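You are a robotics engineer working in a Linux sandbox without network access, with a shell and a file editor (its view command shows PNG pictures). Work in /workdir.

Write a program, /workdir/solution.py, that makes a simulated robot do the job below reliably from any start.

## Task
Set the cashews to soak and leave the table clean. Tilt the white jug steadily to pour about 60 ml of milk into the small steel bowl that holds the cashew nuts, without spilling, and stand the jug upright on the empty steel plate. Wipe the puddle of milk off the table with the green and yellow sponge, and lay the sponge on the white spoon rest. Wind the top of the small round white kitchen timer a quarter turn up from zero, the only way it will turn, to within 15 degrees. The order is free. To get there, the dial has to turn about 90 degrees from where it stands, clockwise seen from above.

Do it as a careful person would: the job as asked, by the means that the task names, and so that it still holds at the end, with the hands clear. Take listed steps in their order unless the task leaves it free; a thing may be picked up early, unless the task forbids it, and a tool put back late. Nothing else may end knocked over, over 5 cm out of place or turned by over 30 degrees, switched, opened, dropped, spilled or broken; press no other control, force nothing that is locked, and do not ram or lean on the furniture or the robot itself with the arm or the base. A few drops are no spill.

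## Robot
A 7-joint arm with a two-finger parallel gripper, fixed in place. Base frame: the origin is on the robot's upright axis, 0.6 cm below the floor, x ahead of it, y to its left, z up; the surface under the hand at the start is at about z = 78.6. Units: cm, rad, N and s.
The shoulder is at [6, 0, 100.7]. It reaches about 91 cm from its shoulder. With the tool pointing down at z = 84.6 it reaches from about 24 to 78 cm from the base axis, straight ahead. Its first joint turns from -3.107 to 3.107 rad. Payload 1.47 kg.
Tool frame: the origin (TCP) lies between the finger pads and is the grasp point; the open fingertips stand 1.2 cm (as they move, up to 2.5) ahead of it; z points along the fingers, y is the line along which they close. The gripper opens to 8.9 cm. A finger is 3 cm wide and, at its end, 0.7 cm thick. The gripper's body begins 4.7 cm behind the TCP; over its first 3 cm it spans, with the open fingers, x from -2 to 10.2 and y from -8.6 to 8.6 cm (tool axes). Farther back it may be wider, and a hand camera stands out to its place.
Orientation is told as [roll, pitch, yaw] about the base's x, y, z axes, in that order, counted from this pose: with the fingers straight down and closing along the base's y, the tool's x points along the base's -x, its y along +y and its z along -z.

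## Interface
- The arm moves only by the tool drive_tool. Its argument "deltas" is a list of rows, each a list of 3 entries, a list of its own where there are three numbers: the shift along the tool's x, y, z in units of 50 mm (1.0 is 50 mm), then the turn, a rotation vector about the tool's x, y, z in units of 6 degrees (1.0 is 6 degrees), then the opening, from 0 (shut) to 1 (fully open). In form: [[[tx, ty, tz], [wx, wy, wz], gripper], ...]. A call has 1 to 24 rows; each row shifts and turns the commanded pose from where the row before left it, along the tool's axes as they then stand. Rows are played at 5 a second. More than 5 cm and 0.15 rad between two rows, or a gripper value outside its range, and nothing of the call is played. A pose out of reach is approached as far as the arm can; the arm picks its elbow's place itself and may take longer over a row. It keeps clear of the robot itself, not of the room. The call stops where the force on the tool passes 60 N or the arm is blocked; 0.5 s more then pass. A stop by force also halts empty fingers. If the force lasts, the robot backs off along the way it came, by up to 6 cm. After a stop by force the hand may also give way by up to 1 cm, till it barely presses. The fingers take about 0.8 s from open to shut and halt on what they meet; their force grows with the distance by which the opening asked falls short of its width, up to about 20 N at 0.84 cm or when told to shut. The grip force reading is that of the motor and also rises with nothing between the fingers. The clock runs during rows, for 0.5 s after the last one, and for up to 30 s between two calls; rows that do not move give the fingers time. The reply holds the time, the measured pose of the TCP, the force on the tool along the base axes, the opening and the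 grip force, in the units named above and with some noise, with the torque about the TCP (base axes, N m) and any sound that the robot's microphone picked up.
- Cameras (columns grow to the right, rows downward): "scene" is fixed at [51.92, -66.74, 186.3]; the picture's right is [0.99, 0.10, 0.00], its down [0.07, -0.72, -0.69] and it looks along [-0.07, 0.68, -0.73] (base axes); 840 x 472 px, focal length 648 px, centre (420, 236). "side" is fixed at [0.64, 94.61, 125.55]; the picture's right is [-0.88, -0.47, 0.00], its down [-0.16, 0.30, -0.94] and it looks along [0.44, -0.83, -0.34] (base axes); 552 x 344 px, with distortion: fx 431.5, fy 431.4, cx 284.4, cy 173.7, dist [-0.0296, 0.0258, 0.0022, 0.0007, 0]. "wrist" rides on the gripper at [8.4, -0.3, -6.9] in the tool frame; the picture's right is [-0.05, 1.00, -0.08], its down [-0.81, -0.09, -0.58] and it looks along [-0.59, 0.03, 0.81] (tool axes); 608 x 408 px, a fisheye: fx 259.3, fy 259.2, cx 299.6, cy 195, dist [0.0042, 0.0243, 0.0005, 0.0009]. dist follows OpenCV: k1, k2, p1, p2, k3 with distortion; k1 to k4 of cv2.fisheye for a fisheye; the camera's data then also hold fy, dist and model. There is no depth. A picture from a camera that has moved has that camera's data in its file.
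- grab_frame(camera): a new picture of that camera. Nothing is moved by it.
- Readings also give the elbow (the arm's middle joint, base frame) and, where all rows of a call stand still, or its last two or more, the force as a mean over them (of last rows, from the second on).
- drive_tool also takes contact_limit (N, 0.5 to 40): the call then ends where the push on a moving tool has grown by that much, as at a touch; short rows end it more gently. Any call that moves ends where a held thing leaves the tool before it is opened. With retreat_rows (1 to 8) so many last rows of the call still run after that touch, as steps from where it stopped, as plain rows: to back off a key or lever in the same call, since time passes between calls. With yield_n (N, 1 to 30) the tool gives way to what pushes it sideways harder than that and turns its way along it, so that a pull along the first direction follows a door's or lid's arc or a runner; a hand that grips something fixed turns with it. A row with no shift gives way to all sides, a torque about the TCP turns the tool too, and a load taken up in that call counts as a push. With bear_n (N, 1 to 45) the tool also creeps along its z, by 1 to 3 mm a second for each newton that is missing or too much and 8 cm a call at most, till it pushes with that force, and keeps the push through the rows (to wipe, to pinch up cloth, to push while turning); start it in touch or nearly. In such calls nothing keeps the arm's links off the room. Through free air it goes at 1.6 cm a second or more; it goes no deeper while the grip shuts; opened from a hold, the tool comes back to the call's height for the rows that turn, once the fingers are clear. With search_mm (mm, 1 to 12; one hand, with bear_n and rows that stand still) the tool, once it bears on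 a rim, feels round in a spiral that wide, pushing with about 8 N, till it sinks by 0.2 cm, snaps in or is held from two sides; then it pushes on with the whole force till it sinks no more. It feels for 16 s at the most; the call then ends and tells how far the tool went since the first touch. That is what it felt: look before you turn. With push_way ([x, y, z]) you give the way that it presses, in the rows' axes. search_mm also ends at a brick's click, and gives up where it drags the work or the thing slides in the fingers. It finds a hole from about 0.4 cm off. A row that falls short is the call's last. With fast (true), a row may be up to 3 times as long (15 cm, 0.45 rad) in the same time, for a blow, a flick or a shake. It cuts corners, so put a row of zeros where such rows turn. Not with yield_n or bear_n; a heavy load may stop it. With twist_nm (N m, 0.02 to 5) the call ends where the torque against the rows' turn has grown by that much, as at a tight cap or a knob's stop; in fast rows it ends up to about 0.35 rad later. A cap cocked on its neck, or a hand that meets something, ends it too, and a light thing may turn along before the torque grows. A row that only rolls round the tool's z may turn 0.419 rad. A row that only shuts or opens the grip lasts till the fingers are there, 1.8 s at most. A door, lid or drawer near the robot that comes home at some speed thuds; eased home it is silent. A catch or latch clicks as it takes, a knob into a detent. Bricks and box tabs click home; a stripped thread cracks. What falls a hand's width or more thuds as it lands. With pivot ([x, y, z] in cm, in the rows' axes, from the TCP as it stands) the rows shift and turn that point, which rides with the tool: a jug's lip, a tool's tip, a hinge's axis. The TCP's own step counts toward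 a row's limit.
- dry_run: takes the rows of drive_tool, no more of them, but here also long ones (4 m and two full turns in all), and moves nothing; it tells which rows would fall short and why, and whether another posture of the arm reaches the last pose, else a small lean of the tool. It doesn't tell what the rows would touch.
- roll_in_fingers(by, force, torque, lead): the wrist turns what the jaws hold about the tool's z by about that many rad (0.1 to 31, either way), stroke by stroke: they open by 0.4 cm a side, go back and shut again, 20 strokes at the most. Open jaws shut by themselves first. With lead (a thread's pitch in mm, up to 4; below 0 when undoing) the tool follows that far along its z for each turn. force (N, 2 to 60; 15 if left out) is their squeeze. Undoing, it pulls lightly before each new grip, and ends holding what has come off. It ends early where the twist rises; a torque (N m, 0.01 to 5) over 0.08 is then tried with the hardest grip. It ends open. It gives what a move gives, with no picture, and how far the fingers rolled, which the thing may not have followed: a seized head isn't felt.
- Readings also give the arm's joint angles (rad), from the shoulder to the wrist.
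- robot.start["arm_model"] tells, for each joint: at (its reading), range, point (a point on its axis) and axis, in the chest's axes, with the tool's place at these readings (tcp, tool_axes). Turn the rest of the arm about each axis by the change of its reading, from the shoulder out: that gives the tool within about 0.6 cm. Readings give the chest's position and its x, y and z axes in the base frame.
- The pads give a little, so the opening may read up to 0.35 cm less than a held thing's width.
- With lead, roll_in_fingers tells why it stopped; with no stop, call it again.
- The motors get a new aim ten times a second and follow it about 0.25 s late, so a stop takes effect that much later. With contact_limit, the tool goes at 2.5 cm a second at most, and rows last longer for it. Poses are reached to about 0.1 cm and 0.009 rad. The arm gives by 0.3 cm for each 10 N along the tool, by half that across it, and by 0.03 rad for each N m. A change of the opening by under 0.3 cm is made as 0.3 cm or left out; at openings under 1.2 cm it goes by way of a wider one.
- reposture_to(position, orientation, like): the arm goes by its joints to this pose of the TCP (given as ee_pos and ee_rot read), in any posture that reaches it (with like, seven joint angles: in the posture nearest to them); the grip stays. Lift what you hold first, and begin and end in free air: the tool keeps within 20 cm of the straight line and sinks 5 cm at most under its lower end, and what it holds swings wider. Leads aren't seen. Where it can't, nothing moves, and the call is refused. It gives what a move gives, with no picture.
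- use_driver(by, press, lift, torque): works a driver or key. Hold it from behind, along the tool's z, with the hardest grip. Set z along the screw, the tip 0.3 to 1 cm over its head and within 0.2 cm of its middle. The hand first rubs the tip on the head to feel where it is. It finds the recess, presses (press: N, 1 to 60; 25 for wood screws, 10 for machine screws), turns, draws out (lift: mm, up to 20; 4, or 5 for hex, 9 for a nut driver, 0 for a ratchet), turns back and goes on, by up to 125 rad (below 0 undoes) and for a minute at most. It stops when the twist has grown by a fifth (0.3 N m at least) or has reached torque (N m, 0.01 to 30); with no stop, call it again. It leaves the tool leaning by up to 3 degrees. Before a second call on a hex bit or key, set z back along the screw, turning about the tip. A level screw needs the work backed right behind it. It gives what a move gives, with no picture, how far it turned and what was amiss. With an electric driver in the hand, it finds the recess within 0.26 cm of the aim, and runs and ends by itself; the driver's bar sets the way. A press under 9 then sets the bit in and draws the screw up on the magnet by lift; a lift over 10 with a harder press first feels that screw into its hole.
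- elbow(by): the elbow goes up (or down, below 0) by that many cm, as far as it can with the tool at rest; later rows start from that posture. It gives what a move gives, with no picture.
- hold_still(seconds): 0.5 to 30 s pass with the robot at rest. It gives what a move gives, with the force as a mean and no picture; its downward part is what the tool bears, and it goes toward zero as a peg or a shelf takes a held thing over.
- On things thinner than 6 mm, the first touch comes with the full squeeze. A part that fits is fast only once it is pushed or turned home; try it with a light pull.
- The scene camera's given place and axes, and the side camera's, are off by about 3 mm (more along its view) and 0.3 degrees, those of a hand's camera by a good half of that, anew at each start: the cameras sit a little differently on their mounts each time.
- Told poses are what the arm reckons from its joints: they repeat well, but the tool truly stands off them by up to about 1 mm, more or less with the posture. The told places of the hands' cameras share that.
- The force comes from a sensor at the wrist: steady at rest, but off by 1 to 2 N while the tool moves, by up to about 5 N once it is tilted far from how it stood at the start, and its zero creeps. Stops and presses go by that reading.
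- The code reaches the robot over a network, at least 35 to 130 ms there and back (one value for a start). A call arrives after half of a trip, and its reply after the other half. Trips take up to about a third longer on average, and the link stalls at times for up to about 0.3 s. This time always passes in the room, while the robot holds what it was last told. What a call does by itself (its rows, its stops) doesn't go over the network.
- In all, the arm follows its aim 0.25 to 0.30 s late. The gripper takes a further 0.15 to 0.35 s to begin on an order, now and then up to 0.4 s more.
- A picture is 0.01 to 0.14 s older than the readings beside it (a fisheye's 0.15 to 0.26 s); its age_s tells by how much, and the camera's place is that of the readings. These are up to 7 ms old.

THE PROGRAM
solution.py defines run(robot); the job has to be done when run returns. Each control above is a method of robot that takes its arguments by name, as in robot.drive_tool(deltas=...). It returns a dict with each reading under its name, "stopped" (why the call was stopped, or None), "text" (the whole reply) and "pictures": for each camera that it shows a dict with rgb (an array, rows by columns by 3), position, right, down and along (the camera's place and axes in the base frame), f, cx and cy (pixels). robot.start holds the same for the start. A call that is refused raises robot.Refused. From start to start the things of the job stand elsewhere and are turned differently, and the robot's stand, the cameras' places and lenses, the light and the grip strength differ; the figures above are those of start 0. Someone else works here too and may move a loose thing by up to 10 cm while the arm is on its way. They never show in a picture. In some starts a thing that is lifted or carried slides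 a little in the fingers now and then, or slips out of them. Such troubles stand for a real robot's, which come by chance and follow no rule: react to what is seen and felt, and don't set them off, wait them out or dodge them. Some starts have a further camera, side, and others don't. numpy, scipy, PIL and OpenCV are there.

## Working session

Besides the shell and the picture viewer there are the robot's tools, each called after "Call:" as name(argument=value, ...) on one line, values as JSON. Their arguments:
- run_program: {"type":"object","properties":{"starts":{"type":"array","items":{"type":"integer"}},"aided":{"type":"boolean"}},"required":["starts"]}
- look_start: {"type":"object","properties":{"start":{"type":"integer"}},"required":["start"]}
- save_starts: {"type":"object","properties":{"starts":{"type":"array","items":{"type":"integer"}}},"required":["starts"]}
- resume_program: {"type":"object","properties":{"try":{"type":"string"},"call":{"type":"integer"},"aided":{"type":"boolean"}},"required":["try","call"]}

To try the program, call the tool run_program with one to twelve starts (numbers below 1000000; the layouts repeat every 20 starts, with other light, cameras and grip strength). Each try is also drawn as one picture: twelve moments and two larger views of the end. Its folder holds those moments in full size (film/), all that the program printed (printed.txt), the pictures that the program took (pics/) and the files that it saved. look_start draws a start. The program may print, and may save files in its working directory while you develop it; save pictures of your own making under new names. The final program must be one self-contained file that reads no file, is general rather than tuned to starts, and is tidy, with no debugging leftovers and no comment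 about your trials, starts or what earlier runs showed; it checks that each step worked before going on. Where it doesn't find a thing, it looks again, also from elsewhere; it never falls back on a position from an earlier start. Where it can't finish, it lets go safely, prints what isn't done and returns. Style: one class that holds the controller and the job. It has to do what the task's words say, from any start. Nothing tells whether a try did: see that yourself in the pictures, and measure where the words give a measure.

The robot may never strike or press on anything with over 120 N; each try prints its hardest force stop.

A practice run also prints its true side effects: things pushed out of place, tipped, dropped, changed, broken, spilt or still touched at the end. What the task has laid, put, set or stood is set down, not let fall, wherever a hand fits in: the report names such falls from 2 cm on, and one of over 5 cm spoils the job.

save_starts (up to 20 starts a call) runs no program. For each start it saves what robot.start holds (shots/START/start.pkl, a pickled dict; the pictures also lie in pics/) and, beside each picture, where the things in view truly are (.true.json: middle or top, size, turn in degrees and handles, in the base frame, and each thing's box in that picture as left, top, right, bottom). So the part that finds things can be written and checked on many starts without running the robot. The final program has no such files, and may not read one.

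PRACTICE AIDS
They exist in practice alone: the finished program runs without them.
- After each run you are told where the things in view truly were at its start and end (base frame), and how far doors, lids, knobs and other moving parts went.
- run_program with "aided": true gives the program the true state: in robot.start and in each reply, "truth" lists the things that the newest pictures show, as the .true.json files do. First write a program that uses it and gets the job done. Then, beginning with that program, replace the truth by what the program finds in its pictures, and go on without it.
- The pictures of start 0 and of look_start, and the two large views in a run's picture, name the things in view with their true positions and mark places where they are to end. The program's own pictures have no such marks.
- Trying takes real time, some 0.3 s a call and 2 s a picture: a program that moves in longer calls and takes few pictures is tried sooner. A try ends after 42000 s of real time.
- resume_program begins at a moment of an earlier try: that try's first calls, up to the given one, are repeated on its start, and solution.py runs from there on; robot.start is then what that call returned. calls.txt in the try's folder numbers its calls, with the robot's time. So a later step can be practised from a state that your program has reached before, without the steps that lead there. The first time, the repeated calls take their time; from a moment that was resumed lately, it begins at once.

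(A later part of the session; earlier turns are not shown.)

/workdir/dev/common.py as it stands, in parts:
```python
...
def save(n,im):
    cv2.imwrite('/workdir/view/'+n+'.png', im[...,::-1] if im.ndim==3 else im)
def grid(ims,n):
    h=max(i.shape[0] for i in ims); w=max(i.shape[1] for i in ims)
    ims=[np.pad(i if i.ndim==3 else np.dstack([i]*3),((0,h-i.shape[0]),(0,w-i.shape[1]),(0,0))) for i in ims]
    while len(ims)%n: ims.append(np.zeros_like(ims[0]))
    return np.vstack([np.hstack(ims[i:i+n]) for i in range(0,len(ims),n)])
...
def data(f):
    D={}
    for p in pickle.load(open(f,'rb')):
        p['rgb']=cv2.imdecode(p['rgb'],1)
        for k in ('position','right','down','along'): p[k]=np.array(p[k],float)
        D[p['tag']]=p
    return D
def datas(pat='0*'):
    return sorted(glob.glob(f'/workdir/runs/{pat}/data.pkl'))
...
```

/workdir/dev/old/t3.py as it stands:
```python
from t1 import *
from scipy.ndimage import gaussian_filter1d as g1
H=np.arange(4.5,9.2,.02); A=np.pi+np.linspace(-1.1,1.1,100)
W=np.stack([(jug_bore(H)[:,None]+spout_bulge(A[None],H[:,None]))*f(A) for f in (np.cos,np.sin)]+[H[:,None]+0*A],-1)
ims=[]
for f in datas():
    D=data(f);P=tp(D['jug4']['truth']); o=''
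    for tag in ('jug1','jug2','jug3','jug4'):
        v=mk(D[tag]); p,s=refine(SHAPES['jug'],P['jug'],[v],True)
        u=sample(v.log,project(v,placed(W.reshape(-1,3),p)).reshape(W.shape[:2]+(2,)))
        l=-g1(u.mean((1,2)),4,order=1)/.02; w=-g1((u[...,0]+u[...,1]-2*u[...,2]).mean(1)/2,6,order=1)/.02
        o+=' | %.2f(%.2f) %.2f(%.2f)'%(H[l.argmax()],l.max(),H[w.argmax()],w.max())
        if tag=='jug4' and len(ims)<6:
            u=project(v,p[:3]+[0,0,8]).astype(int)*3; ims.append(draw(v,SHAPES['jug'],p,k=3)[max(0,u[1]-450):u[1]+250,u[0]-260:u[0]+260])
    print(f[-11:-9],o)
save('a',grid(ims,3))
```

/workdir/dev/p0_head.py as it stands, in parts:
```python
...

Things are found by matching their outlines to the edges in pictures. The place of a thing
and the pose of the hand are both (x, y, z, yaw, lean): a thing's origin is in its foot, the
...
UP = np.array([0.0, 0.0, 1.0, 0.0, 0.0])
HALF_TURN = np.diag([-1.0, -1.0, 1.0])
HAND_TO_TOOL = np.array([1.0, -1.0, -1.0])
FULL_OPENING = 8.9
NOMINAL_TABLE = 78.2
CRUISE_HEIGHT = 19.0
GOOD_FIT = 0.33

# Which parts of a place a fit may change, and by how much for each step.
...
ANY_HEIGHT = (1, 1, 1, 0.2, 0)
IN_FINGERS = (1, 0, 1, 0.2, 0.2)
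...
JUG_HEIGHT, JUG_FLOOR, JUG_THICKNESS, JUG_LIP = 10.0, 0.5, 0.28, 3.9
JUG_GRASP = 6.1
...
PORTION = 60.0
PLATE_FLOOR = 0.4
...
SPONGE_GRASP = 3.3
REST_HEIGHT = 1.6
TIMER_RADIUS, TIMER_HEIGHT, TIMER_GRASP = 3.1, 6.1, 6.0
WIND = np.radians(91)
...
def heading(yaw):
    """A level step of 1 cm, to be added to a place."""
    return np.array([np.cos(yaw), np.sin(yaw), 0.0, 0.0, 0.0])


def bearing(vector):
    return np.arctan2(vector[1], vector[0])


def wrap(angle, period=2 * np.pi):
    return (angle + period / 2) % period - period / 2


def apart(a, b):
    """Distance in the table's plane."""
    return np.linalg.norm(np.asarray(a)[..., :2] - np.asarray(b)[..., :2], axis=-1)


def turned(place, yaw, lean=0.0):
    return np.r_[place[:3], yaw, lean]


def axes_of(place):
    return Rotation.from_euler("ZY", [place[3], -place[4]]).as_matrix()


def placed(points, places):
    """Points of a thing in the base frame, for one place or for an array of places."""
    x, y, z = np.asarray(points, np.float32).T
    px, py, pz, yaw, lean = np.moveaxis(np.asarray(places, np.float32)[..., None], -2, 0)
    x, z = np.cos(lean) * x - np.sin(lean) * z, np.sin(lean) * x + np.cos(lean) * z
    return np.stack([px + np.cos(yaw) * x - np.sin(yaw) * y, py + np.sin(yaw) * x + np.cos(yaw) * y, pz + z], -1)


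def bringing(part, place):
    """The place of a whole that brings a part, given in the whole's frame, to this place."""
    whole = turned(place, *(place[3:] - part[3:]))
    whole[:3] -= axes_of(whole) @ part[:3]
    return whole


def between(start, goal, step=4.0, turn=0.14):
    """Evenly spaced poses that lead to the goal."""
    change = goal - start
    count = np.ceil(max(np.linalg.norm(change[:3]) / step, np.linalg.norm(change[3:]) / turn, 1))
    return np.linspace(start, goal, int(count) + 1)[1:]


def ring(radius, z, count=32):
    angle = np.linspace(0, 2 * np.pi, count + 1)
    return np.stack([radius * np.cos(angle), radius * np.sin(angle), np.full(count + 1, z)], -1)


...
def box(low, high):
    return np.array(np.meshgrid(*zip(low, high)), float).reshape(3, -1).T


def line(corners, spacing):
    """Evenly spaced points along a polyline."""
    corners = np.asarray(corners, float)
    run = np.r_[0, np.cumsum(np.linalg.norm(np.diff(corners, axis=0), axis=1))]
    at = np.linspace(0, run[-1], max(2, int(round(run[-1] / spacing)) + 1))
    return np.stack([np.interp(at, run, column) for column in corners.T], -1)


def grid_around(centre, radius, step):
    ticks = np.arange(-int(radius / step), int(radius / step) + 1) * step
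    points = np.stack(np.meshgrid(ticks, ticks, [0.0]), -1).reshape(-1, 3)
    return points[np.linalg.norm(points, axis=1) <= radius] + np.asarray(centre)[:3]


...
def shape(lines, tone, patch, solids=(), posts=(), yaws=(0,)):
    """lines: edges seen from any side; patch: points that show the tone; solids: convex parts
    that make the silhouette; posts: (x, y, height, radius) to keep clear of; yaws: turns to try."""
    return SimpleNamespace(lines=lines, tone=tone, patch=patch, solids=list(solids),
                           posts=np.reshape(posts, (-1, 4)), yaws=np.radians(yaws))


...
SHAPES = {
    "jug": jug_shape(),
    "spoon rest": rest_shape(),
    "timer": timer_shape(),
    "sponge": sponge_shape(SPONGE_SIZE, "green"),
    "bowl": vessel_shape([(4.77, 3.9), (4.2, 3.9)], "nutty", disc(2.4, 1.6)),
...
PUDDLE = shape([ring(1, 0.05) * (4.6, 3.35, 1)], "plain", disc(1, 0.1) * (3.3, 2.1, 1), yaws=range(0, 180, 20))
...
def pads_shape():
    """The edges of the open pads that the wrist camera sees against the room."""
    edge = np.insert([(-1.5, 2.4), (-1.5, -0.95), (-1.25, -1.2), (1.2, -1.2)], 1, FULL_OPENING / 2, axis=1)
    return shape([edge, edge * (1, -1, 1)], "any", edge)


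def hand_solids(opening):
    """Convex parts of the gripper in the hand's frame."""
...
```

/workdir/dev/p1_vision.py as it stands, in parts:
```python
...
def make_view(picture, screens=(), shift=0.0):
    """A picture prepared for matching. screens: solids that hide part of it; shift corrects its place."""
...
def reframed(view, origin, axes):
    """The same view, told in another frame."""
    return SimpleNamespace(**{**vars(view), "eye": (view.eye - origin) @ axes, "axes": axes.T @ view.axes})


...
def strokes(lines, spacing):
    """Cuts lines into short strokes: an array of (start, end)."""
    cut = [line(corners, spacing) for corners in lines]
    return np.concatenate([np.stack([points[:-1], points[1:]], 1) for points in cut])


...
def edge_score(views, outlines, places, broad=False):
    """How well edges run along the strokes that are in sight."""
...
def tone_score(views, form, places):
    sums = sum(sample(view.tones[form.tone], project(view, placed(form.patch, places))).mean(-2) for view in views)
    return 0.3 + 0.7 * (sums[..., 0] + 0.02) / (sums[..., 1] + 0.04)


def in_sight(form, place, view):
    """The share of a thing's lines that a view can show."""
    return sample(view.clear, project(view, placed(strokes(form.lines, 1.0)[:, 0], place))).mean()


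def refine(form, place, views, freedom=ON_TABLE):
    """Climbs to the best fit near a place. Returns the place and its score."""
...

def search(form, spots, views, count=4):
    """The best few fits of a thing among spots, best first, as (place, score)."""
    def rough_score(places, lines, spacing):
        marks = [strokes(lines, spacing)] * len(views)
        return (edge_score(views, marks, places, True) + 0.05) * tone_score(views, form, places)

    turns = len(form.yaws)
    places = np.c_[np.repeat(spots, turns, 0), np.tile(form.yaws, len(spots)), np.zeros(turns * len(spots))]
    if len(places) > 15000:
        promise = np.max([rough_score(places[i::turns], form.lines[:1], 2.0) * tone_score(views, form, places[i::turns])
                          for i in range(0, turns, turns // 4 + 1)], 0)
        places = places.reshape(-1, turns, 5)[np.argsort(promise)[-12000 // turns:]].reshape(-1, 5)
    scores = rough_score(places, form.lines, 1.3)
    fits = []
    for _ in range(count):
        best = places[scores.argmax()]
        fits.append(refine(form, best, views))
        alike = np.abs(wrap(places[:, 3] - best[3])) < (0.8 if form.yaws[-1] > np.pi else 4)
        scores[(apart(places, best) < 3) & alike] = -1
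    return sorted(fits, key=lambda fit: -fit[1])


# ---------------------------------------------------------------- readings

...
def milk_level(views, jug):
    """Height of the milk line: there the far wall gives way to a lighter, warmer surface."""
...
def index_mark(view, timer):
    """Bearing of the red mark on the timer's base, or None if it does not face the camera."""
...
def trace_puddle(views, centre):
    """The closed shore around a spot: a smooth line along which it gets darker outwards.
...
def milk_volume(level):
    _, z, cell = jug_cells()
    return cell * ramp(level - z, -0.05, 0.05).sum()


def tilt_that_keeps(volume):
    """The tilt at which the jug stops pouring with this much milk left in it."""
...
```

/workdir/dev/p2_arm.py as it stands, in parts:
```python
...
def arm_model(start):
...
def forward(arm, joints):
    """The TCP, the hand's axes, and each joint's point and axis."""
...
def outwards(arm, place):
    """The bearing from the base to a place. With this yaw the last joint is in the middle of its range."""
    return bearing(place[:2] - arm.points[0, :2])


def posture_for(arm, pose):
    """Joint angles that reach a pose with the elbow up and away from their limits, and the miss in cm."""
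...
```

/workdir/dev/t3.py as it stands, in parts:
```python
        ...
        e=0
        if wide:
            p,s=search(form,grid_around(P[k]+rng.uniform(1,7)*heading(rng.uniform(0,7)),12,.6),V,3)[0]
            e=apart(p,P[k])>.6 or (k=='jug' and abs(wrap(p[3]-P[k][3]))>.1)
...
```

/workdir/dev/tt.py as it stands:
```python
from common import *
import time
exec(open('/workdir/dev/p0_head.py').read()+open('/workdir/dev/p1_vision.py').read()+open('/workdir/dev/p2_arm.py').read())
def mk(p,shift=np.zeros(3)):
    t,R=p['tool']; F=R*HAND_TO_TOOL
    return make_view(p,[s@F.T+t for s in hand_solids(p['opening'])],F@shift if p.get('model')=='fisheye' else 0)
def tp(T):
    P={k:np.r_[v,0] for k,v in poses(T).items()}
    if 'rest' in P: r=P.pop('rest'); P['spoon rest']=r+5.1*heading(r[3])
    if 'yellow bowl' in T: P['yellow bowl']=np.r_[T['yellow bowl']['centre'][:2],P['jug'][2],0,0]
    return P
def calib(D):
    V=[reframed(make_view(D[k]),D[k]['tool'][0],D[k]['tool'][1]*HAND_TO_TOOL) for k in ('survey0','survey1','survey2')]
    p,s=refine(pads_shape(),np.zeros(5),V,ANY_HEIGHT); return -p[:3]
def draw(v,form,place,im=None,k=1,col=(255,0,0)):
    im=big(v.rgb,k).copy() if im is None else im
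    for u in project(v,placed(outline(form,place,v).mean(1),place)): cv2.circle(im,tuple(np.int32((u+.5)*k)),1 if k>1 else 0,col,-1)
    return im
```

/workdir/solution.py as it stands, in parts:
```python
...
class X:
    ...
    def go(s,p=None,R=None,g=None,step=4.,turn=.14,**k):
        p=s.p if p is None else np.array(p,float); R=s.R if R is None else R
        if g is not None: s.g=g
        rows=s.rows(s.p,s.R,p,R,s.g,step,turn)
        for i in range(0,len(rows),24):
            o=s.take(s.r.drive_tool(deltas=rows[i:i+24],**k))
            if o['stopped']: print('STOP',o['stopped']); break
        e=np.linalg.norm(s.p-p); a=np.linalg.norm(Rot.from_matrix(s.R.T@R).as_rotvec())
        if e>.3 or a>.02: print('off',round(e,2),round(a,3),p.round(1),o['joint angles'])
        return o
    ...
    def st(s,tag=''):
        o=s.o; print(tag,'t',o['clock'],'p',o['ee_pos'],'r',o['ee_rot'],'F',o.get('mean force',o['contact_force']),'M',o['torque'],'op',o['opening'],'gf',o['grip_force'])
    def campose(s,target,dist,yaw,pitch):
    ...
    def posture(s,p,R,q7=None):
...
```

```bash
cd /workdir/dev; python - <<'EOF'
s=open('p1_vision.py').read()
a=s.index('def search('); b=s.index('# ---------------------------------------------------------------- readings')
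s=s[:a]+'''def search(form, spots, views, count=5):
    """The best few fits of a thing among spots, best first, as (place, score)."""
    def rough_score(places, lines, spacing):
        marks = [strokes(lines, spacing)] * len(views)
        return (edge_score(views, marks, places, True) + 0.05) * tone_score(views, form, places)

    def all_turns(spots, yaws):
        return np.c_[np.repeat(spots, len(yaws), 0), np.tile(yaws, len(spots)), np.zeros(len(yaws) * len(spots))]

    if len(spots) * len(form.yaws) > 15000:
        trials = [all_turns(spots, [yaw]) for yaw in form.yaws[::len(form.yaws) // 4 + 1]]
        promise = np.max([rough_score(trial, form.lines[:1], 2.0) * tone_score(views, form, trial)
                          for trial in trials], 0)
        spots = spots[np.argsort(promise)[-15000 // len(form.yaws):]]
    places = all_turns(spots, form.yaws)
    scores = rough_score(places, form.lines, 1.0)
    fits = []
    for _ in range(count):
        best = places[scores.argmax()]
        scores[apart(places, best) < 1.5] = -1
        fit = refine(form, best, views)
        if len(form.yaws) > 1:
            spun = all_turns(grid_around(fit[0], 0.45, 0.2), np.radians(range(0, 360, 4)))
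            other = refine(form, spun[rough_score(spun, form.lines, 0.7).argmax()], views)
            fit = max(fit, other, key=lambda fit: fit[1])
        fits.append(fit)
    return sorted(fits, key=lambda fit: -fit[1])


'''+s[b:]
open('p1_vision.py','w').write(s)
EOF
sed -i 's/,V,3)\[0\]/,V)[0]/; s/if wide:/if 1:/' t3.py; python t3.py
```

```text
jug0jug true [0.42 0.61 0.61 0.71] false [0.14 0.19 0.21 0.22] miss [8] t 0.3
jug1jug true [0.59 0.62 0.64 0.71] false [0.19 0.22 0.24 0.29] miss [] t 0.3
jug3jug true [0.54 0.55 0.57 0.65] false [0.16 0.2  0.21 0.22] miss [] t 0.3
bowl0bowl true [0.6  0.61 0.62 0.66] false [0.07 0.33 0.34 0.35] miss [] t 0.0
bowl0plate true [0.17 0.46 0.47 0.7 ] false [0.44 0.47 0.54 0.55] miss [0 6] t 0.1
rest0spoon rest true [0.91 0.94 0.95 0.98] false [0.24 0.39 0.39 0.4 ] miss [] t 0.2
timer0timer true [0.68 0.69 0.69 0.73] false [0.07 0.16 0.19 0.34] miss [] t 0.0
timer1timer true [0.4  0.41 0.46 0.51] false [0.14 0.18 0.19 0.2 ] miss [] t 0.0
timer2timer true [0.41 0.42 0.42 0.5 ] false [0.1  0.2  0.2  0.21] miss [] t 0.0
sponge0sponge true [0.9  0.93 0.94 0.96] false [0.3  0.46 0.49 0.55] miss [] t 0.2
sponge1sponge true [0.72 0.8  0.85 0.92] false [0.17 0.33 0.34 0.38] miss [] t 0.2
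```

```bash
cd /workdir/dev; cat > t4.py <<'EOF'
from tt import *
ims=[]
for i,k,tag in ((8,'jug','jug0'),(0,'plate','bowl0'),(6,'plate','bowl0'),(7,'timer','timer1')):
    D=data(datas()[i]);P=tp(D['timer3']['truth']); sh=calib(D); v=mk(D[tag],sh)
    r=search(SHAPES[k],grid_around(P[k]+3*heading(1),12,.6),[v]); print([((p-P[k]).round(2),round(s,2)) for p,s in r[:2]])
    ims.append(draw(v,SHAPES[k],r[0][0]))
save('a',grid(ims,2))
EOF
python t4.py
```

```text
[(array([0.1 , 0.08, 0.  , 5.1 , 0.  ]), 0.44), (array([13.1 ,  0.72,  0.  ,  4.67,  0.  ]), 0.3)]
[(array([-0.86,  0.12,  0.  ,  0.73,  0.  ]), 0.47), (array([-0.86,  0.12,  0.  ,  0.73,  0.  ]), 0.47)]
[(array([-1.78,  0.36,  0.  ,  0.59,  0.  ]), 0.17), (array([-1.46, -1.52,  0.  ,  0.59,  0.  ]), 0.17)]
[(array([-0.02, -0.08,  0.  ,  0.  ,  0.  ]), 0.5), (array([-0.02, -0.08,  0.  ,  0.  ,  0.  ]), 0.5)]
```

View /workdir/view/a.png

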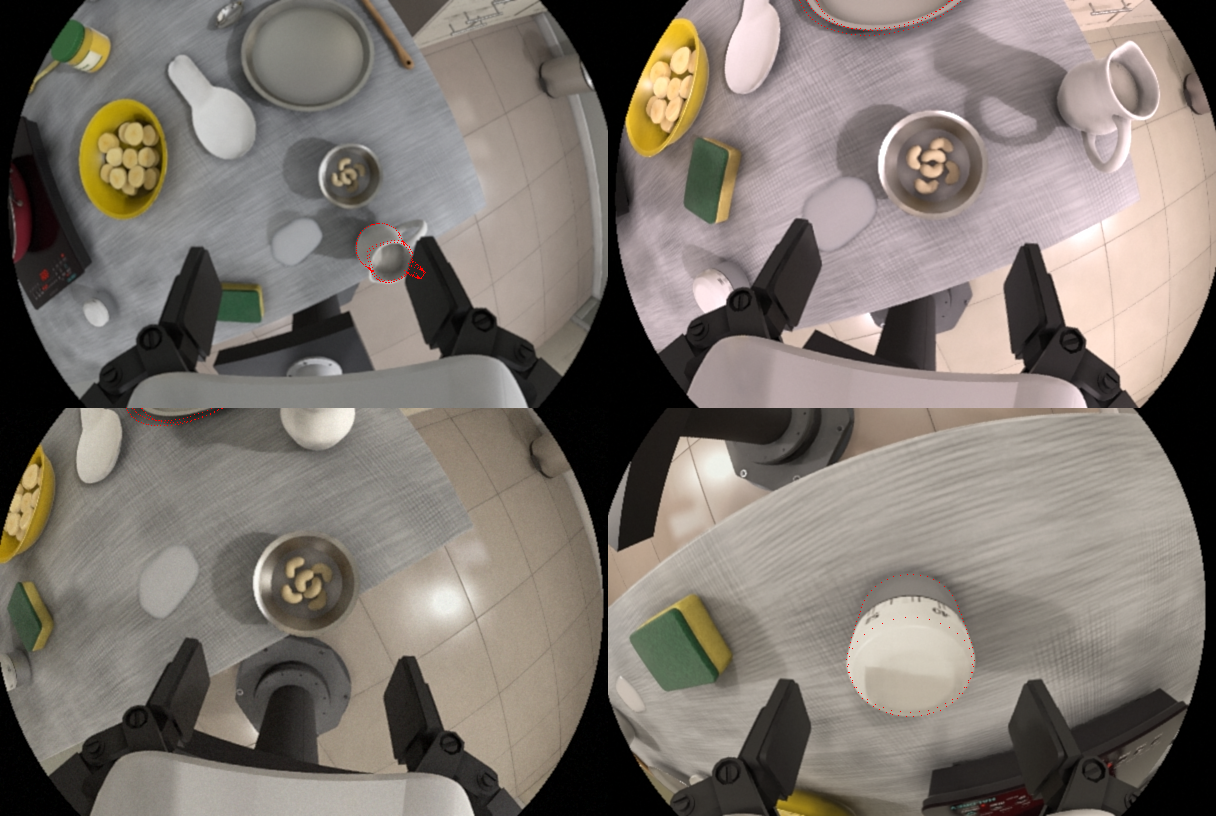

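```bash
cd /workdir/dev; python - <<'EOF'
s=open('p0_head.py').read()
s=s.replace('GOOD_FIT = 0.33\n','''
# The least score at which a thing counts as seen, in the order in which things are sought.
GOOD_FIT = {"yellow bowl": 0.45, "sponge": 0.5, "spoon rest": 0.45, "plate": 0.3, "jug": 0.3,
            "timer": 0.33, "bowl": 0.37}
''')
s=s.replace('REST_HEIGHT = 1.6','REST_HEIGHT = 1.3')
open('p0_head.py','w').write(s)
EOF
cat > p3_job.py <<'EOF'
class Cook:
    """Drives the robot, keeps track of the things on the table and does the job.
    A step that goes wrong raises RuntimeError and is taken up again from where it stands."""

    def __init__(self, robot):
        self.robot = robot
        self.arm = arm_model(robot.start)
        self.shapes = dict(SHAPES)
        self.places = {}
        self.table = NOMINAL_TABLE
        self.camera_shift = {"wrist": np.zeros(3), "scene": np.zeros(3)}
        self.width = FULL_OPENING
        self.held = None
        self.puddle = None
        self.milk = None
        self.poured = 0.0
        self.wound = 0.0
        self.note(robot.start)

    # ------------------------------------------------------------ moving

    def note(self, reply):
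        """Takes in the readings of a reply. The yaw is counted so that it follows the last joint."""
        self.reply = reply
        self.opening = reply["opening"]
        self.joints = np.array(reply["joint angles"])
        self.axes = Rotation.from_euler("xyz", reply["ee_rot"]).as_matrix() @ HALF_TURN
        position = np.array(reply["ee_pos"])
        near = outwards(self.arm, position) - self.joints[6]
        yaw = near + wrap(bearing(self.axes[:, 1]) - np.pi / 2 - near)
        self.pose = turned(position, yaw, np.arctan2(self.axes[2, 0], self.axes[2, 2]))
        return reply.get("stopped")

    def rows(self, poses):
        rows, position, axes = [], self.pose[:3], self.axes * HAND_TO_TOOL
        for pose in poses:
            goal = axes_of(pose) * HAND_TO_TOOL
            turn = Rotation.from_matrix(axes.T @ goal).as_rotvec(degrees=True)
            rows.append([((pose[:3] - position) @ axes / 5).tolist(), (turn / 6).tolist(), self.width / FULL_OPENING])
            position, axes = pose[:3], goal
        return rows

    def still_rows(self, count):
        return [[[0, 0, 0], [0, 0, 0], self.width / FULL_OPENING]] * count

    def play(self, rows, **options):
        """Plays rows. Returns why they were stopped, if they were."""
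        for first in range(0, len(rows), 24):
            stopped = self.note(self.robot.drive_tool(deltas=rows[first:first + 24], **options))
            if stopped:
                return stopped
        return None

    def follow(self, poses, **options):
        stopped = self.play(self.rows(poses), **options)
        if stopped:
            raise RuntimeError(f"a move was stopped: {stopped}")

    def unwound(self, goal):
        """The goal with its yaw counted the way round that the last joint can go."""
        middle = outwards(self.arm, goal)
        yaw = self.pose[3] + wrap(goal[3] - self.pose[3])
        if abs(yaw - self.pose[3]) > 0.3:
            yaw = middle + wrap(yaw - middle)
        return turned(goal, yaw, goal[4])

    def glide(self, goal, step=3.0, turn=0.14, **options):
        self.follow(between(self.pose, self.unwound(goal), step, turn), **options)

    def rise_to(self, height, step=3.0):
        missing = self.table + height - self.pose[2]
        if missing > 0.3:
            self.glide(self.pose + missing * UP, step)

    def above(self, place, yaw=None, height=CRUISE_HEIGHT):
        """A pose over a place, drawn in or out to where the arm is at ease."""
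        out, reach = outwards(self.arm, place), apart(place, self.arm.points[0])
        pose = np.r_[place[:2], self.table + height, out if yaw is None else yaw, 0.0]
        return pose + (np.clip(reach, 34, 64) - reach) * heading(out)

    def travel(self, goal):
        """Takes the empty hand to a pose high over the table, into an easy posture."""
        self.rise_to(13)
        if self.pose[2] < self.table + CRUISE_HEIGHT - 1:
            self.glide(self.above(self.pose, self.pose[3]))
        orientation = Rotation.from_matrix(axes_of(goal) @ HALF_TURN).as_euler("xyz")
        try:
            self.note(self.robot.reposture_to(position=goal[:3].tolist(), orientation=orientation.tolist(),
                                              like=posture_for(self.arm, goal)[0].tolist()))
        except self.robot.Refused:
            self.glide(goal)

    def touch_down(self, depth, force):
        """Lowers the hand till what it holds stands on something."""
        start = self.pose
        if not self.play(self.rows(between(start, start - depth * UP, 0.15)), contact_limit=force):
            raise RuntimeError("nothing was felt underneath")

    def set_fingers(self, width):
        self.width = width
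        self.play(self.still_rows(3))

    def weigh(self, count=14):
        """The load on the wrist in grams, as a mean over small moves, since each leaves its own offset."""
        loads = []
        for index in range(count):
            self.play(self.rows([self.pose + 0.3 * (-1) ** index * heading(self.pose[3])]) + self.still_rows(5))
            loads.append(-self.reply.get("mean force", self.reply["contact_force"])[2])
        return np.mean(loads) / 0.00981

    # ------------------------------------------------------------ keeping clear

    def held_solids(self):
        if self.held is None:
            return []
        return [placed(solid, self.held.place) for solid in self.shapes[self.held.name].solids]

    def clearance(self, poses, ignore=(), opening=None):
        """For each pose, the least gap between the hand with what it holds and the known things."""
        body = np.vstack(hand_solids(opening or self.opening) + self.held_solids()
                         + [box((3, -2.5, 4.7), (10.5, 2.5, 9))])
        points = placed(body, poses)
        gap = np.full(points.shape[:-2], np.inf)
        for name, place in self.places.items():
            if name not in ignore and not self.holds(name):
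                posts = self.shapes[name].posts
                for top, radius in zip(placed(posts[:, :3], place), posts[:, 3]):
                    gap = np.minimum(gap, np.maximum(apart(points, top) - radius, points[..., 2] - top[2]).min(-1))
        return gap

    def carry(self, goal, step=1.5):
        """Brings what is held to a pose, no higher than the things on the way ask for."""
        goal = self.unwound(goal)
        start, end = self.pose.copy(), goal.copy()
        lowest = max(min(start[2], end[2]), self.table + 2.5 - self.held.place[2])
        for start[2] in lowest + np.arange(0, 12, 0.5):
            end[2] = max(start[2], goal[2])
            if self.clearance(between(start, end, 1.5)).min() > 1.2:
                break
        if abs(start[2] - self.pose[2]) > 0.3:
            self.glide(start, 1.0)
        self.glide(end, step, 0.11)
        if end[2] > goal[2]:
            self.glide(goal, 1.0)

    # ------------------------------------------------------------ looking

    def picture(self, camera):
        self.note(self.robot.hold_still(seconds=0.5))
        return self.robot.grab_frame(camera=camera)["pictures"][camera]

    def look(self, camera="wrist", screen_held=True):
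        """A new view, with the robot and what it holds screened out."""
        parts = hand_solids(self.opening) + (self.held_solids() if screen_held else [])
        shift, limbs = self.camera_shift[camera], []
        if camera == "wrist":
            shift = self.axes @ shift
        else:
            parts += [box((-6, -4.5, 5), (5, 4.5, 16)), box((3, -2.5, 4.7), (11, 2.5, 12))]
            knuckles = forward(self.arm, self.joints)[2][:, None] + np.vstack([ring(5, z, 8) for z in (-5, 5)])
            limbs = [np.vstack(pair) for pair in zip(knuckles, knuckles[1:])]
        return make_view(self.picture(camera), [part @ self.axes.T + self.pose[:3] for part in parts] + limbs, shift)

    def survey_pose(self, degrees, reach):
        yaw = np.radians(degrees)
        return np.r_[self.arm.points[0, :2], self.table + 32, yaw, 0.42] + reach * heading(yaw)

    def first_look(self):
        """Sets the wrist camera right by the fingers, then finds the table's height and the things."""
        shots = []
        for degrees in (70, 25, -20):
            self.travel(self.survey_pose(degrees, 43))
            shots.append((self.picture("wrist"), self.pose, self.axes))
        from_hand = [reframed(make_view(picture), pose[:3], axes) for picture, pose, axes in shots]
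        pads, score = refine(pads_shape(), np.zeros(5), from_hand, ANY_HEIGHT)
        if score > 0.6:
            self.camera_shift["wrist"] = -pads[:3]
        views = [make_view(picture, [placed(part, pose) for part in hand_solids(self.opening)],
                           axes @ self.camera_shift["wrist"]) for picture, pose, axes in shots]
        self.seek(("yellow bowl", "sponge", "spoon rest"), views)
        heights = [refine(self.shapes[name], place, views, ANY_HEIGHT)[0][2] for name, place in self.places.items()]
        if heights:
            self.set_table(np.median(heights))
        self.seek(GOOD_FIT, views)
        self.seek_puddle(views)

    def set_table(self, height):
        for place in self.places.values():
            place[2] += height - self.table
        self.table = height

    def align_scene_camera(self):
        """Shifts the fixed camera so that it sees the things where the wrist camera saw them."""
        view = self.look("scene")
        fits = [(place, *refine(self.shapes[name], place, [view])) for name, place in self.places.items()
                if in_sight(self.shapes[name], place, view) > 0.7]
        offsets = [(place - fit)[:3] for place, fit, score in fits if score > 0.35]
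        if len(offsets) > 1:
            self.camera_shift["scene"] += np.median(offsets, 0)

    def free_spots(self, centre, radius, step, name):
        """Spots in reach where no other thing is known to stand."""
        spots = grid_around(centre, radius, step)
        free = np.abs(apart(spots, (0, 0)) - 56) < 34
        for other, place in self.places.items():
            if other != name and not self.holds(other) and centre[2] < place[2] + 0.2:
                free &= apart(spots, place) > self.shapes[other].posts[0, 3]
        return spots[free]

    def seek(self, names, views):
        """Looks for things all over the table."""
        for name in names:
            place, score = search(self.shapes[name], self.free_spots((0, 0, self.table), 90, 1.0, name), views)[0]
            if score > GOOD_FIT[name]:
                self.places[name] = place

    def seek_puddle(self, views):
        spots = self.free_spots((0, 0, self.table), 78, 1.0, "puddle")
        traces = [trace_puddle(views, place) for place, _ in search(PUDDLE, spots, views, 16)]
        for shore, score in sorted(traces, key=lambda trace: -trace[1]):
            if score > 0.35 and apart(spots, shore.mean(0)).min() < 1:
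                self.puddle = shore
                return

    def look_around(self):
        """Views of the whole table from new places, a few at a time."""
        for stations in (((-10, 47), (35, 47), (80, 47)), ((125, 43), (95, 55), (55, 55)),
                         ((15, 55), (-25, 55), (-65, 43))):
            views = []
            for station in stations:
                self.travel(self.survey_pose(*station))
                views.append(self.look())
            yield views

    def track(self, name, views):
        """Finds a thing again near where it was. Returns how far it has moved, or None if it is not seen."""
        form, known = self.shapes[name], self.places[name]
        fits = [refine(form, known, views)] + search(form, self.free_spots(known, 13, 0.6, name), views)
        place, score = max(fits, key=lambda fit: fit[1])
        if score < GOOD_FIT[name]:
            return None
        self.places[name] = place
        return apart(place, known) + 4 * abs(wrap(place[3] - known[3], 2 * form.yaws.mean() + form.yaws[1:2].sum() + 1e-9))

    def refresh(self, view):
        """Keeps up with the things that a view shows well."""
        for name, place in self.places.items():
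            if not self.holds(name) and in_sight(self.shapes[name], place, view) > 0.8:
                if refine(self.shapes[name], place, [view])[1] < 0.8 * GOOD_FIT[name]:
                    self.track(name, [view])

    def find(self, name):
        """Brings the empty hand over a thing and makes sure of its place, looking elsewhere if need be."""
        wider = self.look_around()
        while True:
            for height in (CRUISE_HEIGHT, CRUISE_HEIGHT + 8) if name in self.places else ():
                self.travel(self.above(self.places[name], height=height))
                view = self.look()
                if self.track(name, [view]) is not None:
                    self.refresh(view)
                    return view
            self.places.pop(name, None)
            views = next(wider, None)
            if views is None:
                raise RuntimeError(f"the {name} is not to be seen")
            self.seek([name], views)

    def close_in(self, name, pose_for, move):
        """Moves to a pose by a thing till a view from there shows the thing where it was taken to be."""
        for _ in range(5):
            move(pose_for(self.places[name]))
            view = self.look()
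            moved = self.track(name, [view])
            if moved is None:
                break
            if moved < 0.6:
                return view
        raise RuntimeError(f"the {name} is no longer where it was")

    def hover(self, goal):
        """Takes the empty hand to a pose just over the things."""
        if apart(goal, self.pose) > 3 or abs(wrap(goal[3] - self.pose[3])) > 0.3:
            self.travel(self.above(goal, goal[3]))
        self.glide(goal)

    # ------------------------------------------------------------ holding

    def holds(self, name):
        return self.held is not None and self.held.name == name

    def surround(self, name, pose):
        """Lowers the open fingers round a thing, and checks that it is between them."""
        self.glide(np.r_[pose[:2], self.pose[2], pose[3:]])
        self.glide(pose, 0.5, contact_limit=6)
        place, score = refine(self.shapes[name], self.places[name], [self.look()])
        if score < 0.7 * GOOD_FIT[name] or apart(place, self.places[name]) > 0.5:
            raise RuntimeError(f"the {name} is not between the fingers")

    def fit_in_hand(self, view, start):
        return refine(self.shapes[self.held.name], start, [reframed(view, self.pose[:3], self.axes)], IN_FINGERS)

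    def take_hold(self, name):
        """Notes how a thing sits in the fingers that have just shut on it."""
        height = self.pose[2] - self.places[name][2]
        self.held = SimpleNamespace(name=name, place=-height * UP, source=self.pose)
        self.held.seen, self.held.score = self.fit_in_hand(self.look(screen_held=False), self.held.place)
        self.held.place[0] = self.held.seen[0]

    def check_hold(self):
        """Follows what is held as it slides in the fingers. Returns whether it has slid."""
        held, view = self.held, self.look(screen_held=False)
        seen, score = self.fit_in_hand(view, held.seen)
        if score < 0.8 * held.score:
            starts = [held.seen + (x, 0, z, 0, lean) for x in (-1, 0, 1) for z in (0, -1.2) for lean in (-0.2, 0, 0.2)]
            seen, score = max((self.fit_in_hand(view, start) for start in starts), key=lambda fit: fit[1])
        if score < 0.5 * held.score:
            self.places[held.name] = np.r_[self.pose[:2], self.table, self.pose[3], 0.0]
            self.held = None
            raise RuntimeError(f"the {held.name} has slipped out")
        slid = np.abs((seen - held.seen) * (1, 1, 1, 6, 8)).max() > 0.35
        if slid:
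            held.place, held.seen = held.place + seen - held.seen, seen
        return slid

    def holding_at(self, place):
        """The pose of the hand that brings what it holds to a place."""
        return bringing(self.held.place, place)

    def put_down(self, place, force):
        """Lowers what is held till it stands at a place, lets go and draws the hand up."""
        name = self.held.name
        self.check_hold()
        self.glide(self.holding_at(place + 1.0 * UP), 0.8)
        self.touch_down(3.0, force)
        self.places[name] = np.r_[placed([self.held.place[:3]], self.pose)[0], place[3], 0.0]
        self.held = None
        self.set_fingers(FULL_OPENING)
        self.rise_to(13, 1.0)

    # ------------------------------------------------------------ the milk

    def take_jug(self):
        if self.holds("jug"):
            return
        self.find("jug")
        views = [self.close_in("jug", lambda jug: jug + 2.5 * heading(jug[3]) + 13 * UP, self.hover)]
        if self.milk is None:
            self.glide(self.pose - 1.5 * heading(self.pose[3]) - 0.7 * UP)
            views.append(self.look())
            self.places["jug"], _ = refine(self.shapes["jug"], self.places["jug"], views, ANY_HEIGHT)
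            foot, self.places["jug"][2] = self.places["jug"][2], self.table
            self.set_table(foot)
            self.milk = milk_volume(milk_level(views, self.places["jug"])[0])
            self.align_scene_camera()
        self.surround("jug", self.places["jug"] + JUG_GRASP * UP)
        self.set_fingers(7.8)
        self.set_fingers(5.0)
        if not 6.6 < self.opening < 7.7:
            raise RuntimeError("the fingers did not shut on the jug's belly")
        self.take_hold("jug")

    def pouring_pose(self, yaw, tilt):
        """The hand's pose that holds the jug's lip over the bowl, as low as the belly allows."""
        height = np.interp(np.degrees(tilt), (0, 20, 35, 45, 55, 70), (16, 13, 10.2, 8.4, 7.3, 6.5))
        lip = turned(self.places["bowl"] + 1.7 * heading(yaw) + height * UP, yaw, tilt)
        return self.holding_at(bringing(np.array([-JUG_LIP, 0, JUG_HEIGHT, 0, 0]), lip))

    def pouring_side(self, tilt):
        """The yaw from which to pour: across the arm's reach, where there is room."""
        middle = outwards(self.arm, self.places["bowl"])
        costs = {}
        for twist in np.radians(range(-100, 101, 10)):
            poses = [self.pouring_pose(middle + twist, angle) for angle in np.linspace(0, tilt + 0.1, 8)]
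            cramped = max(0.0, 2.5 - self.clearance(poses, ["bowl"]).min())
            costs[middle + twist] = abs(abs(twist) - 1.25) + 2 * cramped + 0.1 * abs(middle + twist - self.pose[3])
        return min(costs, key=costs.get)

    def bring_jug_over_bowl(self, tilt):
        """Looks at the bowl from beside it, since the jug hides it from above, and moves over it."""
        for _ in range(4):
            yaw = self.pouring_side(tilt)
            over = self.pouring_pose(yaw, 0.0)
            sides = [over - 8 * heading(yaw) + 9 * heading(yaw + side * np.pi / 2) for side in (-1, 1)]
            self.carry(min(sides, key=lambda pose: abs(apart(pose, self.arm.points[0]) - 46)))
            self.check_hold()
            moved = self.track("bowl", [self.look()])
            if moved is None:
                self.track("bowl", [self.look("scene")])
            elif moved < 2:
                self.carry(self.pouring_pose(yaw, 0.0))
                return self.pose[3] + self.held.place[3] + wrap(yaw - self.pose[3] - self.held.place[3])
        raise RuntimeError("the bowl is not to be seen")

    def tilt_jug(self, yaw, tilt):
        """One steady pour, up to a tilt and back."""
        def sweep(start, end, degrees):
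            count = int(abs(end - start) / np.radians(degrees)) + 2
            return [self.pouring_pose(yaw, angle) for angle in np.linspace(start, end, count)[1:]]

        brink = min(tilt_that_keeps(self.milk - self.poured), tilt) - np.radians(10)
        trial = self.robot.dry_run(deltas=self.rows(sweep(0, tilt, 5)))
        if trial.get("would fall short"):
            raise RuntimeError("the arm cannot tilt the jug from here")
        self.follow(sweep(0, brink, 2.2))
        if self.check_hold():
            self.glide(self.pouring_pose(yaw, brink), 0.5, 0.03)
        try:
            self.follow(sweep(brink, tilt, 1.2))
            self.note(self.robot.hold_still(seconds=2.0))
        finally:
            self.play(self.rows(sweep(self.pose[4] + self.held.place[4], 0, 3.5)))

    def pour_milk(self):
        self.take_jug()
        tilt = tilt_that_keeps(self.milk - PORTION)
        self.carry(self.pouring_pose(self.pouring_side(tilt), 0.0))
        yaw = self.bring_jug_over_bowl(tilt)
        before = self.weigh()
        self.tilt_jug(yaw, tilt)
        self.poured += (before - self.weigh()) / 1.03
        self.shapes["bowl"] = SimpleNamespace(**{**vars(SHAPES["bowl"]), "tone": "pale"})
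        print(f"poured {self.poured:.0f} ml")

    def spot_on_plate(self, plate):
        """Where the jug is to stand: as near to the plate's middle as the arm reaches with ease."""
        out = outwards(self.arm, plate)
        for inset in np.arange(0.5, 5.6, 0.5):
            spot = turned(plate + PLATE_FLOOR * UP, out) - inset * heading(out)
            joints, miss = posture_for(self.arm, spot + 13 * UP)
            if miss < 0.05 and joints[3] > 0.8:
                break
        return spot

    def stand_jug(self):
        self.take_jug()
        self.close_in("plate", lambda plate: self.holding_at(self.spot_on_plate(plate) + 3.4 * UP), self.carry)
        self.put_down(self.spot_on_plate(self.places["plate"]), 3)
        view = self.look()
        if self.track("jug", [view]) is None or apart(self.places["jug"], self.places["plate"]) > 6.2:
            raise RuntimeError("the jug is not seen standing on the plate")

    # ------------------------------------------------------------ the puddle

    def find_puddle(self):
        wider = self.look_around()
        while True:
            if self.puddle is not None:
                centre = np.r_[self.puddle.mean(0)[:2], self.table]
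                self.travel(self.above(centre))
                view = self.look()
                shore, score = trace_puddle([view], centre)
                if score > 0.35:
                    self.puddle = shore
                    self.refresh(view)
                    return
            self.puddle, views = None, next(wider, None)
            if views is None:
                raise RuntimeError("the puddle is not to be seen")
            self.seek_puddle(views)

    def take_sponge(self):
        def grasp(sponge):
            middle = outwards(self.arm, sponge)
            return turned(sponge, middle + wrap(sponge[3] - middle, np.pi)) + SPONGE_GRASP * UP

        if self.holds("sponge"):
            return
        self.find("sponge")
        self.close_in("sponge", lambda sponge: grasp(sponge) + 6 * UP, self.hover)
        self.set_fingers(7.8)
        self.surround("sponge", grasp(self.places["sponge"]))
        self.set_fingers(4.6)
        self.take_hold("sponge")

    def wiping_loop(self, yaw):
        """Poses that sweep the sponge round the shore, as far beyond it as the things nearby allow,
        and the least of those margins."""
        centre = np.r_[self.puddle.mean(0)[:2], self.table, yaw, 0.0]
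        shore = (self.puddle[::3] - centre[:3]) @ axes_of(centre) * (1, 1, 0)
        margins = np.arange(3.0, -1.1, -0.5)
        aims = shore * (1 + margins[:, None, None] / np.linalg.norm(shore, axis=1, keepdims=True))
        sole = np.array([4.0, 2.2, 0.0])
        shifts = (aims - np.clip(aims, -sole, sole)) @ axes_of(centre).T
        poses = self.holding_at(centre) + np.pad(shifts, ((0, 0), (0, 0), (0, 2)))
        fits = self.clearance(poses) > 0.7
        fits[-1] = True
        choice = fits.argmax(0)
        return poses[choice, np.arange(len(shore))], margins[choice].min()

    def wipe_puddle(self):
        if not self.holds("sponge"):
            self.find_puddle()
        self.take_sponge()
        middle = outwards(self.arm, self.puddle[0])
        yaw = max(middle + np.radians(range(-100, 101, 20)),
                  key=lambda yaw: self.wiping_loop(yaw)[1] - 0.3 * abs(yaw - self.pose[3]))
        loop, _ = self.wiping_loop(yaw)
        self.carry(loop.mean(0) + 2.5 * UP, 2.5)
        self.check_hold()
        self.refresh(self.look())
        loop, _ = self.wiping_loop(yaw)
        self.glide(loop.mean(0) + 1.0 * UP)
        self.touch_down(2.0, 3)
        path = line(np.vstack([loop.mean(0), loop, loop, loop[:1], loop.mean(0)]), 1.2)
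        path[:, 2] = self.pose[2]
        self.follow(path, bear_n=5)
        self.rise_to(7)
        self.carry(self.pose - 12 * heading(yaw) + 3 * UP)
        self.look()

    def lay_sponge(self):
        def spot(rest):
            middle = outwards(self.arm, rest)
            return turned(rest, middle + wrap(rest[3] - middle, np.pi)) - 0.5 * heading(rest[3]) + REST_HEIGHT * UP

        self.take_sponge()
        self.close_in("spoon rest", lambda rest: self.holding_at(spot(rest) + 5 * UP) - 8 * heading(spot(rest)[3]),
                      self.carry)
        self.carry(self.holding_at(spot(self.places["spoon rest"]) + 3 * UP))
        self.put_down(spot(self.places["spoon rest"]), 2.5)
        view = self.look()
        if self.track("sponge", [view]) is None or apart(self.places["sponge"], self.places["spoon rest"]) > 2.5:
            raise RuntimeError("the sponge is not seen lying on the spoon rest")

    # ------------------------------------------------------------ the timer

    def find_index(self, guess=None):
        """Goes round the timer till the red mark on its base faces the camera, and returns its bearing."""
        timer = self.places["timer"]
        middle = outwards(self.arm, timer)
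        twists = [0, 1.05, 2.1, 2.8, -1.05, -2.1, -2.8]
        if guess is not None:
            twists.insert(0, np.clip(wrap(guess - middle), -2.8, 2.8))
        for twist in twists:
            view = self.close_in("timer", lambda timer: turned(timer, middle + twist) + 9 * UP, self.glide)
            mark = index_mark(view, self.places["timer"])
            if mark is not None:
                return mark
        raise RuntimeError("the timer's mark is not to be seen")

    def turn_dial(self, angle, push):
        """Turns the dial clockwise, pushing down so that the loose base stays. Returns the turn made."""
        timer = self.places["timer"]
        middle = outwards(self.arm, timer) + angle / 2
        yaw = np.clip(self.pose[3], middle - 1.5, middle + 1.5)
        self.close_in("timer", lambda timer: turned(timer, yaw) + 9 * UP, self.glide)
        self.surround("timer", turned(self.places["timer"], yaw) + TIMER_GRASP * UP)
        self.set_fingers(6.8)
        self.set_fingers(4.9)
        if abs(self.opening - 2 * TIMER_RADIUS) > 0.6:
            raise RuntimeError("the fingers did not shut on the dial")
        start = self.pose
        self.play(self.still_rows(5) + self.rows(between(start, turned(start, start[3] - angle), turn=0.11))
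                  + self.still_rows(2), bear_n=push)
        self.wound += start[3] - self.pose[3]
        self.set_fingers(FULL_OPENING)
        self.rise_to(9, 1.0)

    def wind_timer(self):
        self.find("timer")
        mark = self.find_index()
        for push in (18, 24, 30, 30):
            self.turn_dial(WIND - self.wound, push)
            before, mark = mark, self.find_index(mark)
            self.wound -= wrap(before - mark)
            if abs(WIND - self.wound) < np.radians(6):
                print(f"wound the timer by {np.degrees(self.wound):.0f} degrees")
                return
        raise RuntimeError("the timer's base turns along")

    # ------------------------------------------------------------ the job

    def recover(self):
        """Gets the hand into a state from which a step can begin."""
        if self.held is not None:
            self.check_hold()
        else:
            self.set_fingers(FULL_OPENING)
            self.rise_to(13, 1.5)

    def free_hand(self):
        """Sets what is still held back where it was taken from, and lifts the hand clear."""
        if self.held is not None:
            source = self.places[self.held.name]
            source = turned(source, self.held.source[3])
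            self.carry(self.holding_at(source + 3 * UP))
            self.put_down(source, 3)
        self.travel(self.above(self.pose, self.pose[3], CRUISE_HEIGHT + 5))

    def attempt(self, step, tries=5):
        for count in range(tries):
            try:
                if count:
                    self.recover()
                step()
                return True
            except (RuntimeError, self.robot.Refused) as trouble:
                print(f"{step.__name__}: {trouble}")
        return False

    def work(self):
        self.attempt(self.first_look)
        undone = []
        for step, label in ((self.pour_milk, "pouring the milk"),
                            (self.stand_jug, "standing the jug on the plate"),
                            (self.wipe_puddle, "wiping up the puddle"),
                            (self.lay_sponge, "laying the sponge on the spoon rest"),
                            (self.wind_timer, "winding the timer")):
            if not self.attempt(step):
                undone.append(label)
                self.attempt(self.free_hand)
        self.attempt(self.free_hand)
        print("not done: " + ", ".join(undone) if undone else "all done")


def run(robot):
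    Cook(robot).work()
EOF
cat > dbg.py <<'EOF'


# ======================= dev only
import pickle, traceback, time
LOG=[]; SHOTS=[]
def log(*a):
    LOG.append(' '.join(str(np.round(x,2).tolist()) if isinstance(x,(np.ndarray,float,np.floating)) else str(x) for x in a))
class Dev(Cook):
    T={}
    def tr(self,reply):
        tr=reply.get('truth')
        for t in ((tr['things'] if isinstance(tr,dict) else tr) if tr else []):
            o=self.T.get(t['name'])
            if o and t['name'] not in('cashew','plantain slice') and apart(o['centre'],t['centre'])>.6 and not (getattr(self,'held',None) and self.held.name in t['name']):
                log('  !!MOVED',t['name'],o['centre'],t['centre'],o.get('yaw'),t.get('yaw'),'hand',self.pose)
            self.T[t['name']]=t
    def note(self,reply):
        r=super().note(reply); self.tr(reply)
        if r: log('  stopped',r,self.pose,reply['contact_force'],reply['opening'])
        return r
    def picture(self,camera):
        self.note(self.robot.hold_still(seconds=0.5))
        o=self.robot.grab_frame(camera=camera); self.tr(o); p=o['pictures'][camera]
        q=dict(p); q['rgb']=cv2.imencode('.png',p['rgb'])[1]; q['tool']=(self.pose[:3],self.axes*HAND_TO_TOOL); q['pose']=self.pose; q['opening']=self.opening; q['truth']=dict(self.T)
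        q['tag']=len(SHOTS); q['by']=[f.name for f in traceback.extract_stack() if hasattr(Cook,f.name)][2:-1]; q['shift']=self.camera_shift[camera].copy(); q['places']={k:v.copy() for k,v in self.places.items()}; q['puddle']=self.puddle; q['table']=self.table
        q['held']=self.held and dict(vars(self.held)); SHOTS.append(q)
        return p
    def follow(self,poses,**k):
        super().follow(poses,**k); e=self.pose-poses[-1]; e[3]=wrap(e[3])
        if np.abs(e*(1,1,1,15,15)).max()>.3: log('  off',e,self.joints,k,self.reply['contact_force'])
    def inhand(self):
        t=self.T.get({'jug':'milk jug'}.get(self.held.name,self.held.name)) if self.held else None
        return ('true',(np.array(t['centre'])-self.pose[:3])@self.axes,t.get('tilt'),'lean',np.degrees(self.pose[4])) if t else ()
def traced(name):
    f=getattr(Dev,name)
    def g(self,*a,**k):
        args=[x for x in a if isinstance(x,(str,float,int))]
        try: r=f(self,*a,**k)
        except RuntimeError as e: log(self.reply['clock'],name,*args,'RAISED',e); raise
        x=[]
        if name=='track': x=[self.places.get(a[0])]
        if name in('check_hold','take_hold'): x=[self.held.place,'op',self.opening,self.reply['grip_force'],*self.inhand()]
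        if name=='fit_in_hand': x=list(r)
        if name in('touch_down','set_fingers'): x=[self.pose[2]-self.table,self.reply['contact_force'],self.opening,self.reply['grip_force']]
        if name=='take_jug': x=['milk',self.milk,'table',self.table,self.T.get('steel serving plate',{}).get('foot_top_z'),self.camera_shift['scene']]
        if name=='tilt_jug': x=[self.joints]
        if name=='turn_dial': x=[np.degrees(self.wound)]
        log(self.reply['clock'],'#%d'%(len(SHOTS)-1),name,*args,'->',r if isinstance(r,(float,np.floating,bool,np.bool_)) else '',*x)
        return r
    g.__name__=name; setattr(Dev,name,g)
for n in 'first_look track check_hold fit_in_hand take_hold touch_down set_fingers take_jug weigh tilt_jug pour_milk stand_jug find_puddle wipe_puddle lay_sponge find_index turn_dial wind_timer surround'.split():
    if hasattr(Dev,n): traced(n)
def run(robot):
    try: Dev(robot).work()
    finally:
        open('log.txt','w').write('\n'.join(LOG)+'\n'); pickle.dump(SHOTS,open('shots.pkl','wb'))
EOF
cat > build.sh <<'EOF'
#!/bin/sh
# build.sh [extra files]: final = no args; dev = dbg.py
cd /workdir/dev; cat p0_head.py p1_vision.py p2_arm.py p3_job.py "$@" > ../solution.py; python -c "import ast;ast.parse(open('/workdir/solution.py').read())"
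EOF
chmod +x build.sh; ./build.sh dbg.py
```

```text
(no output)
```

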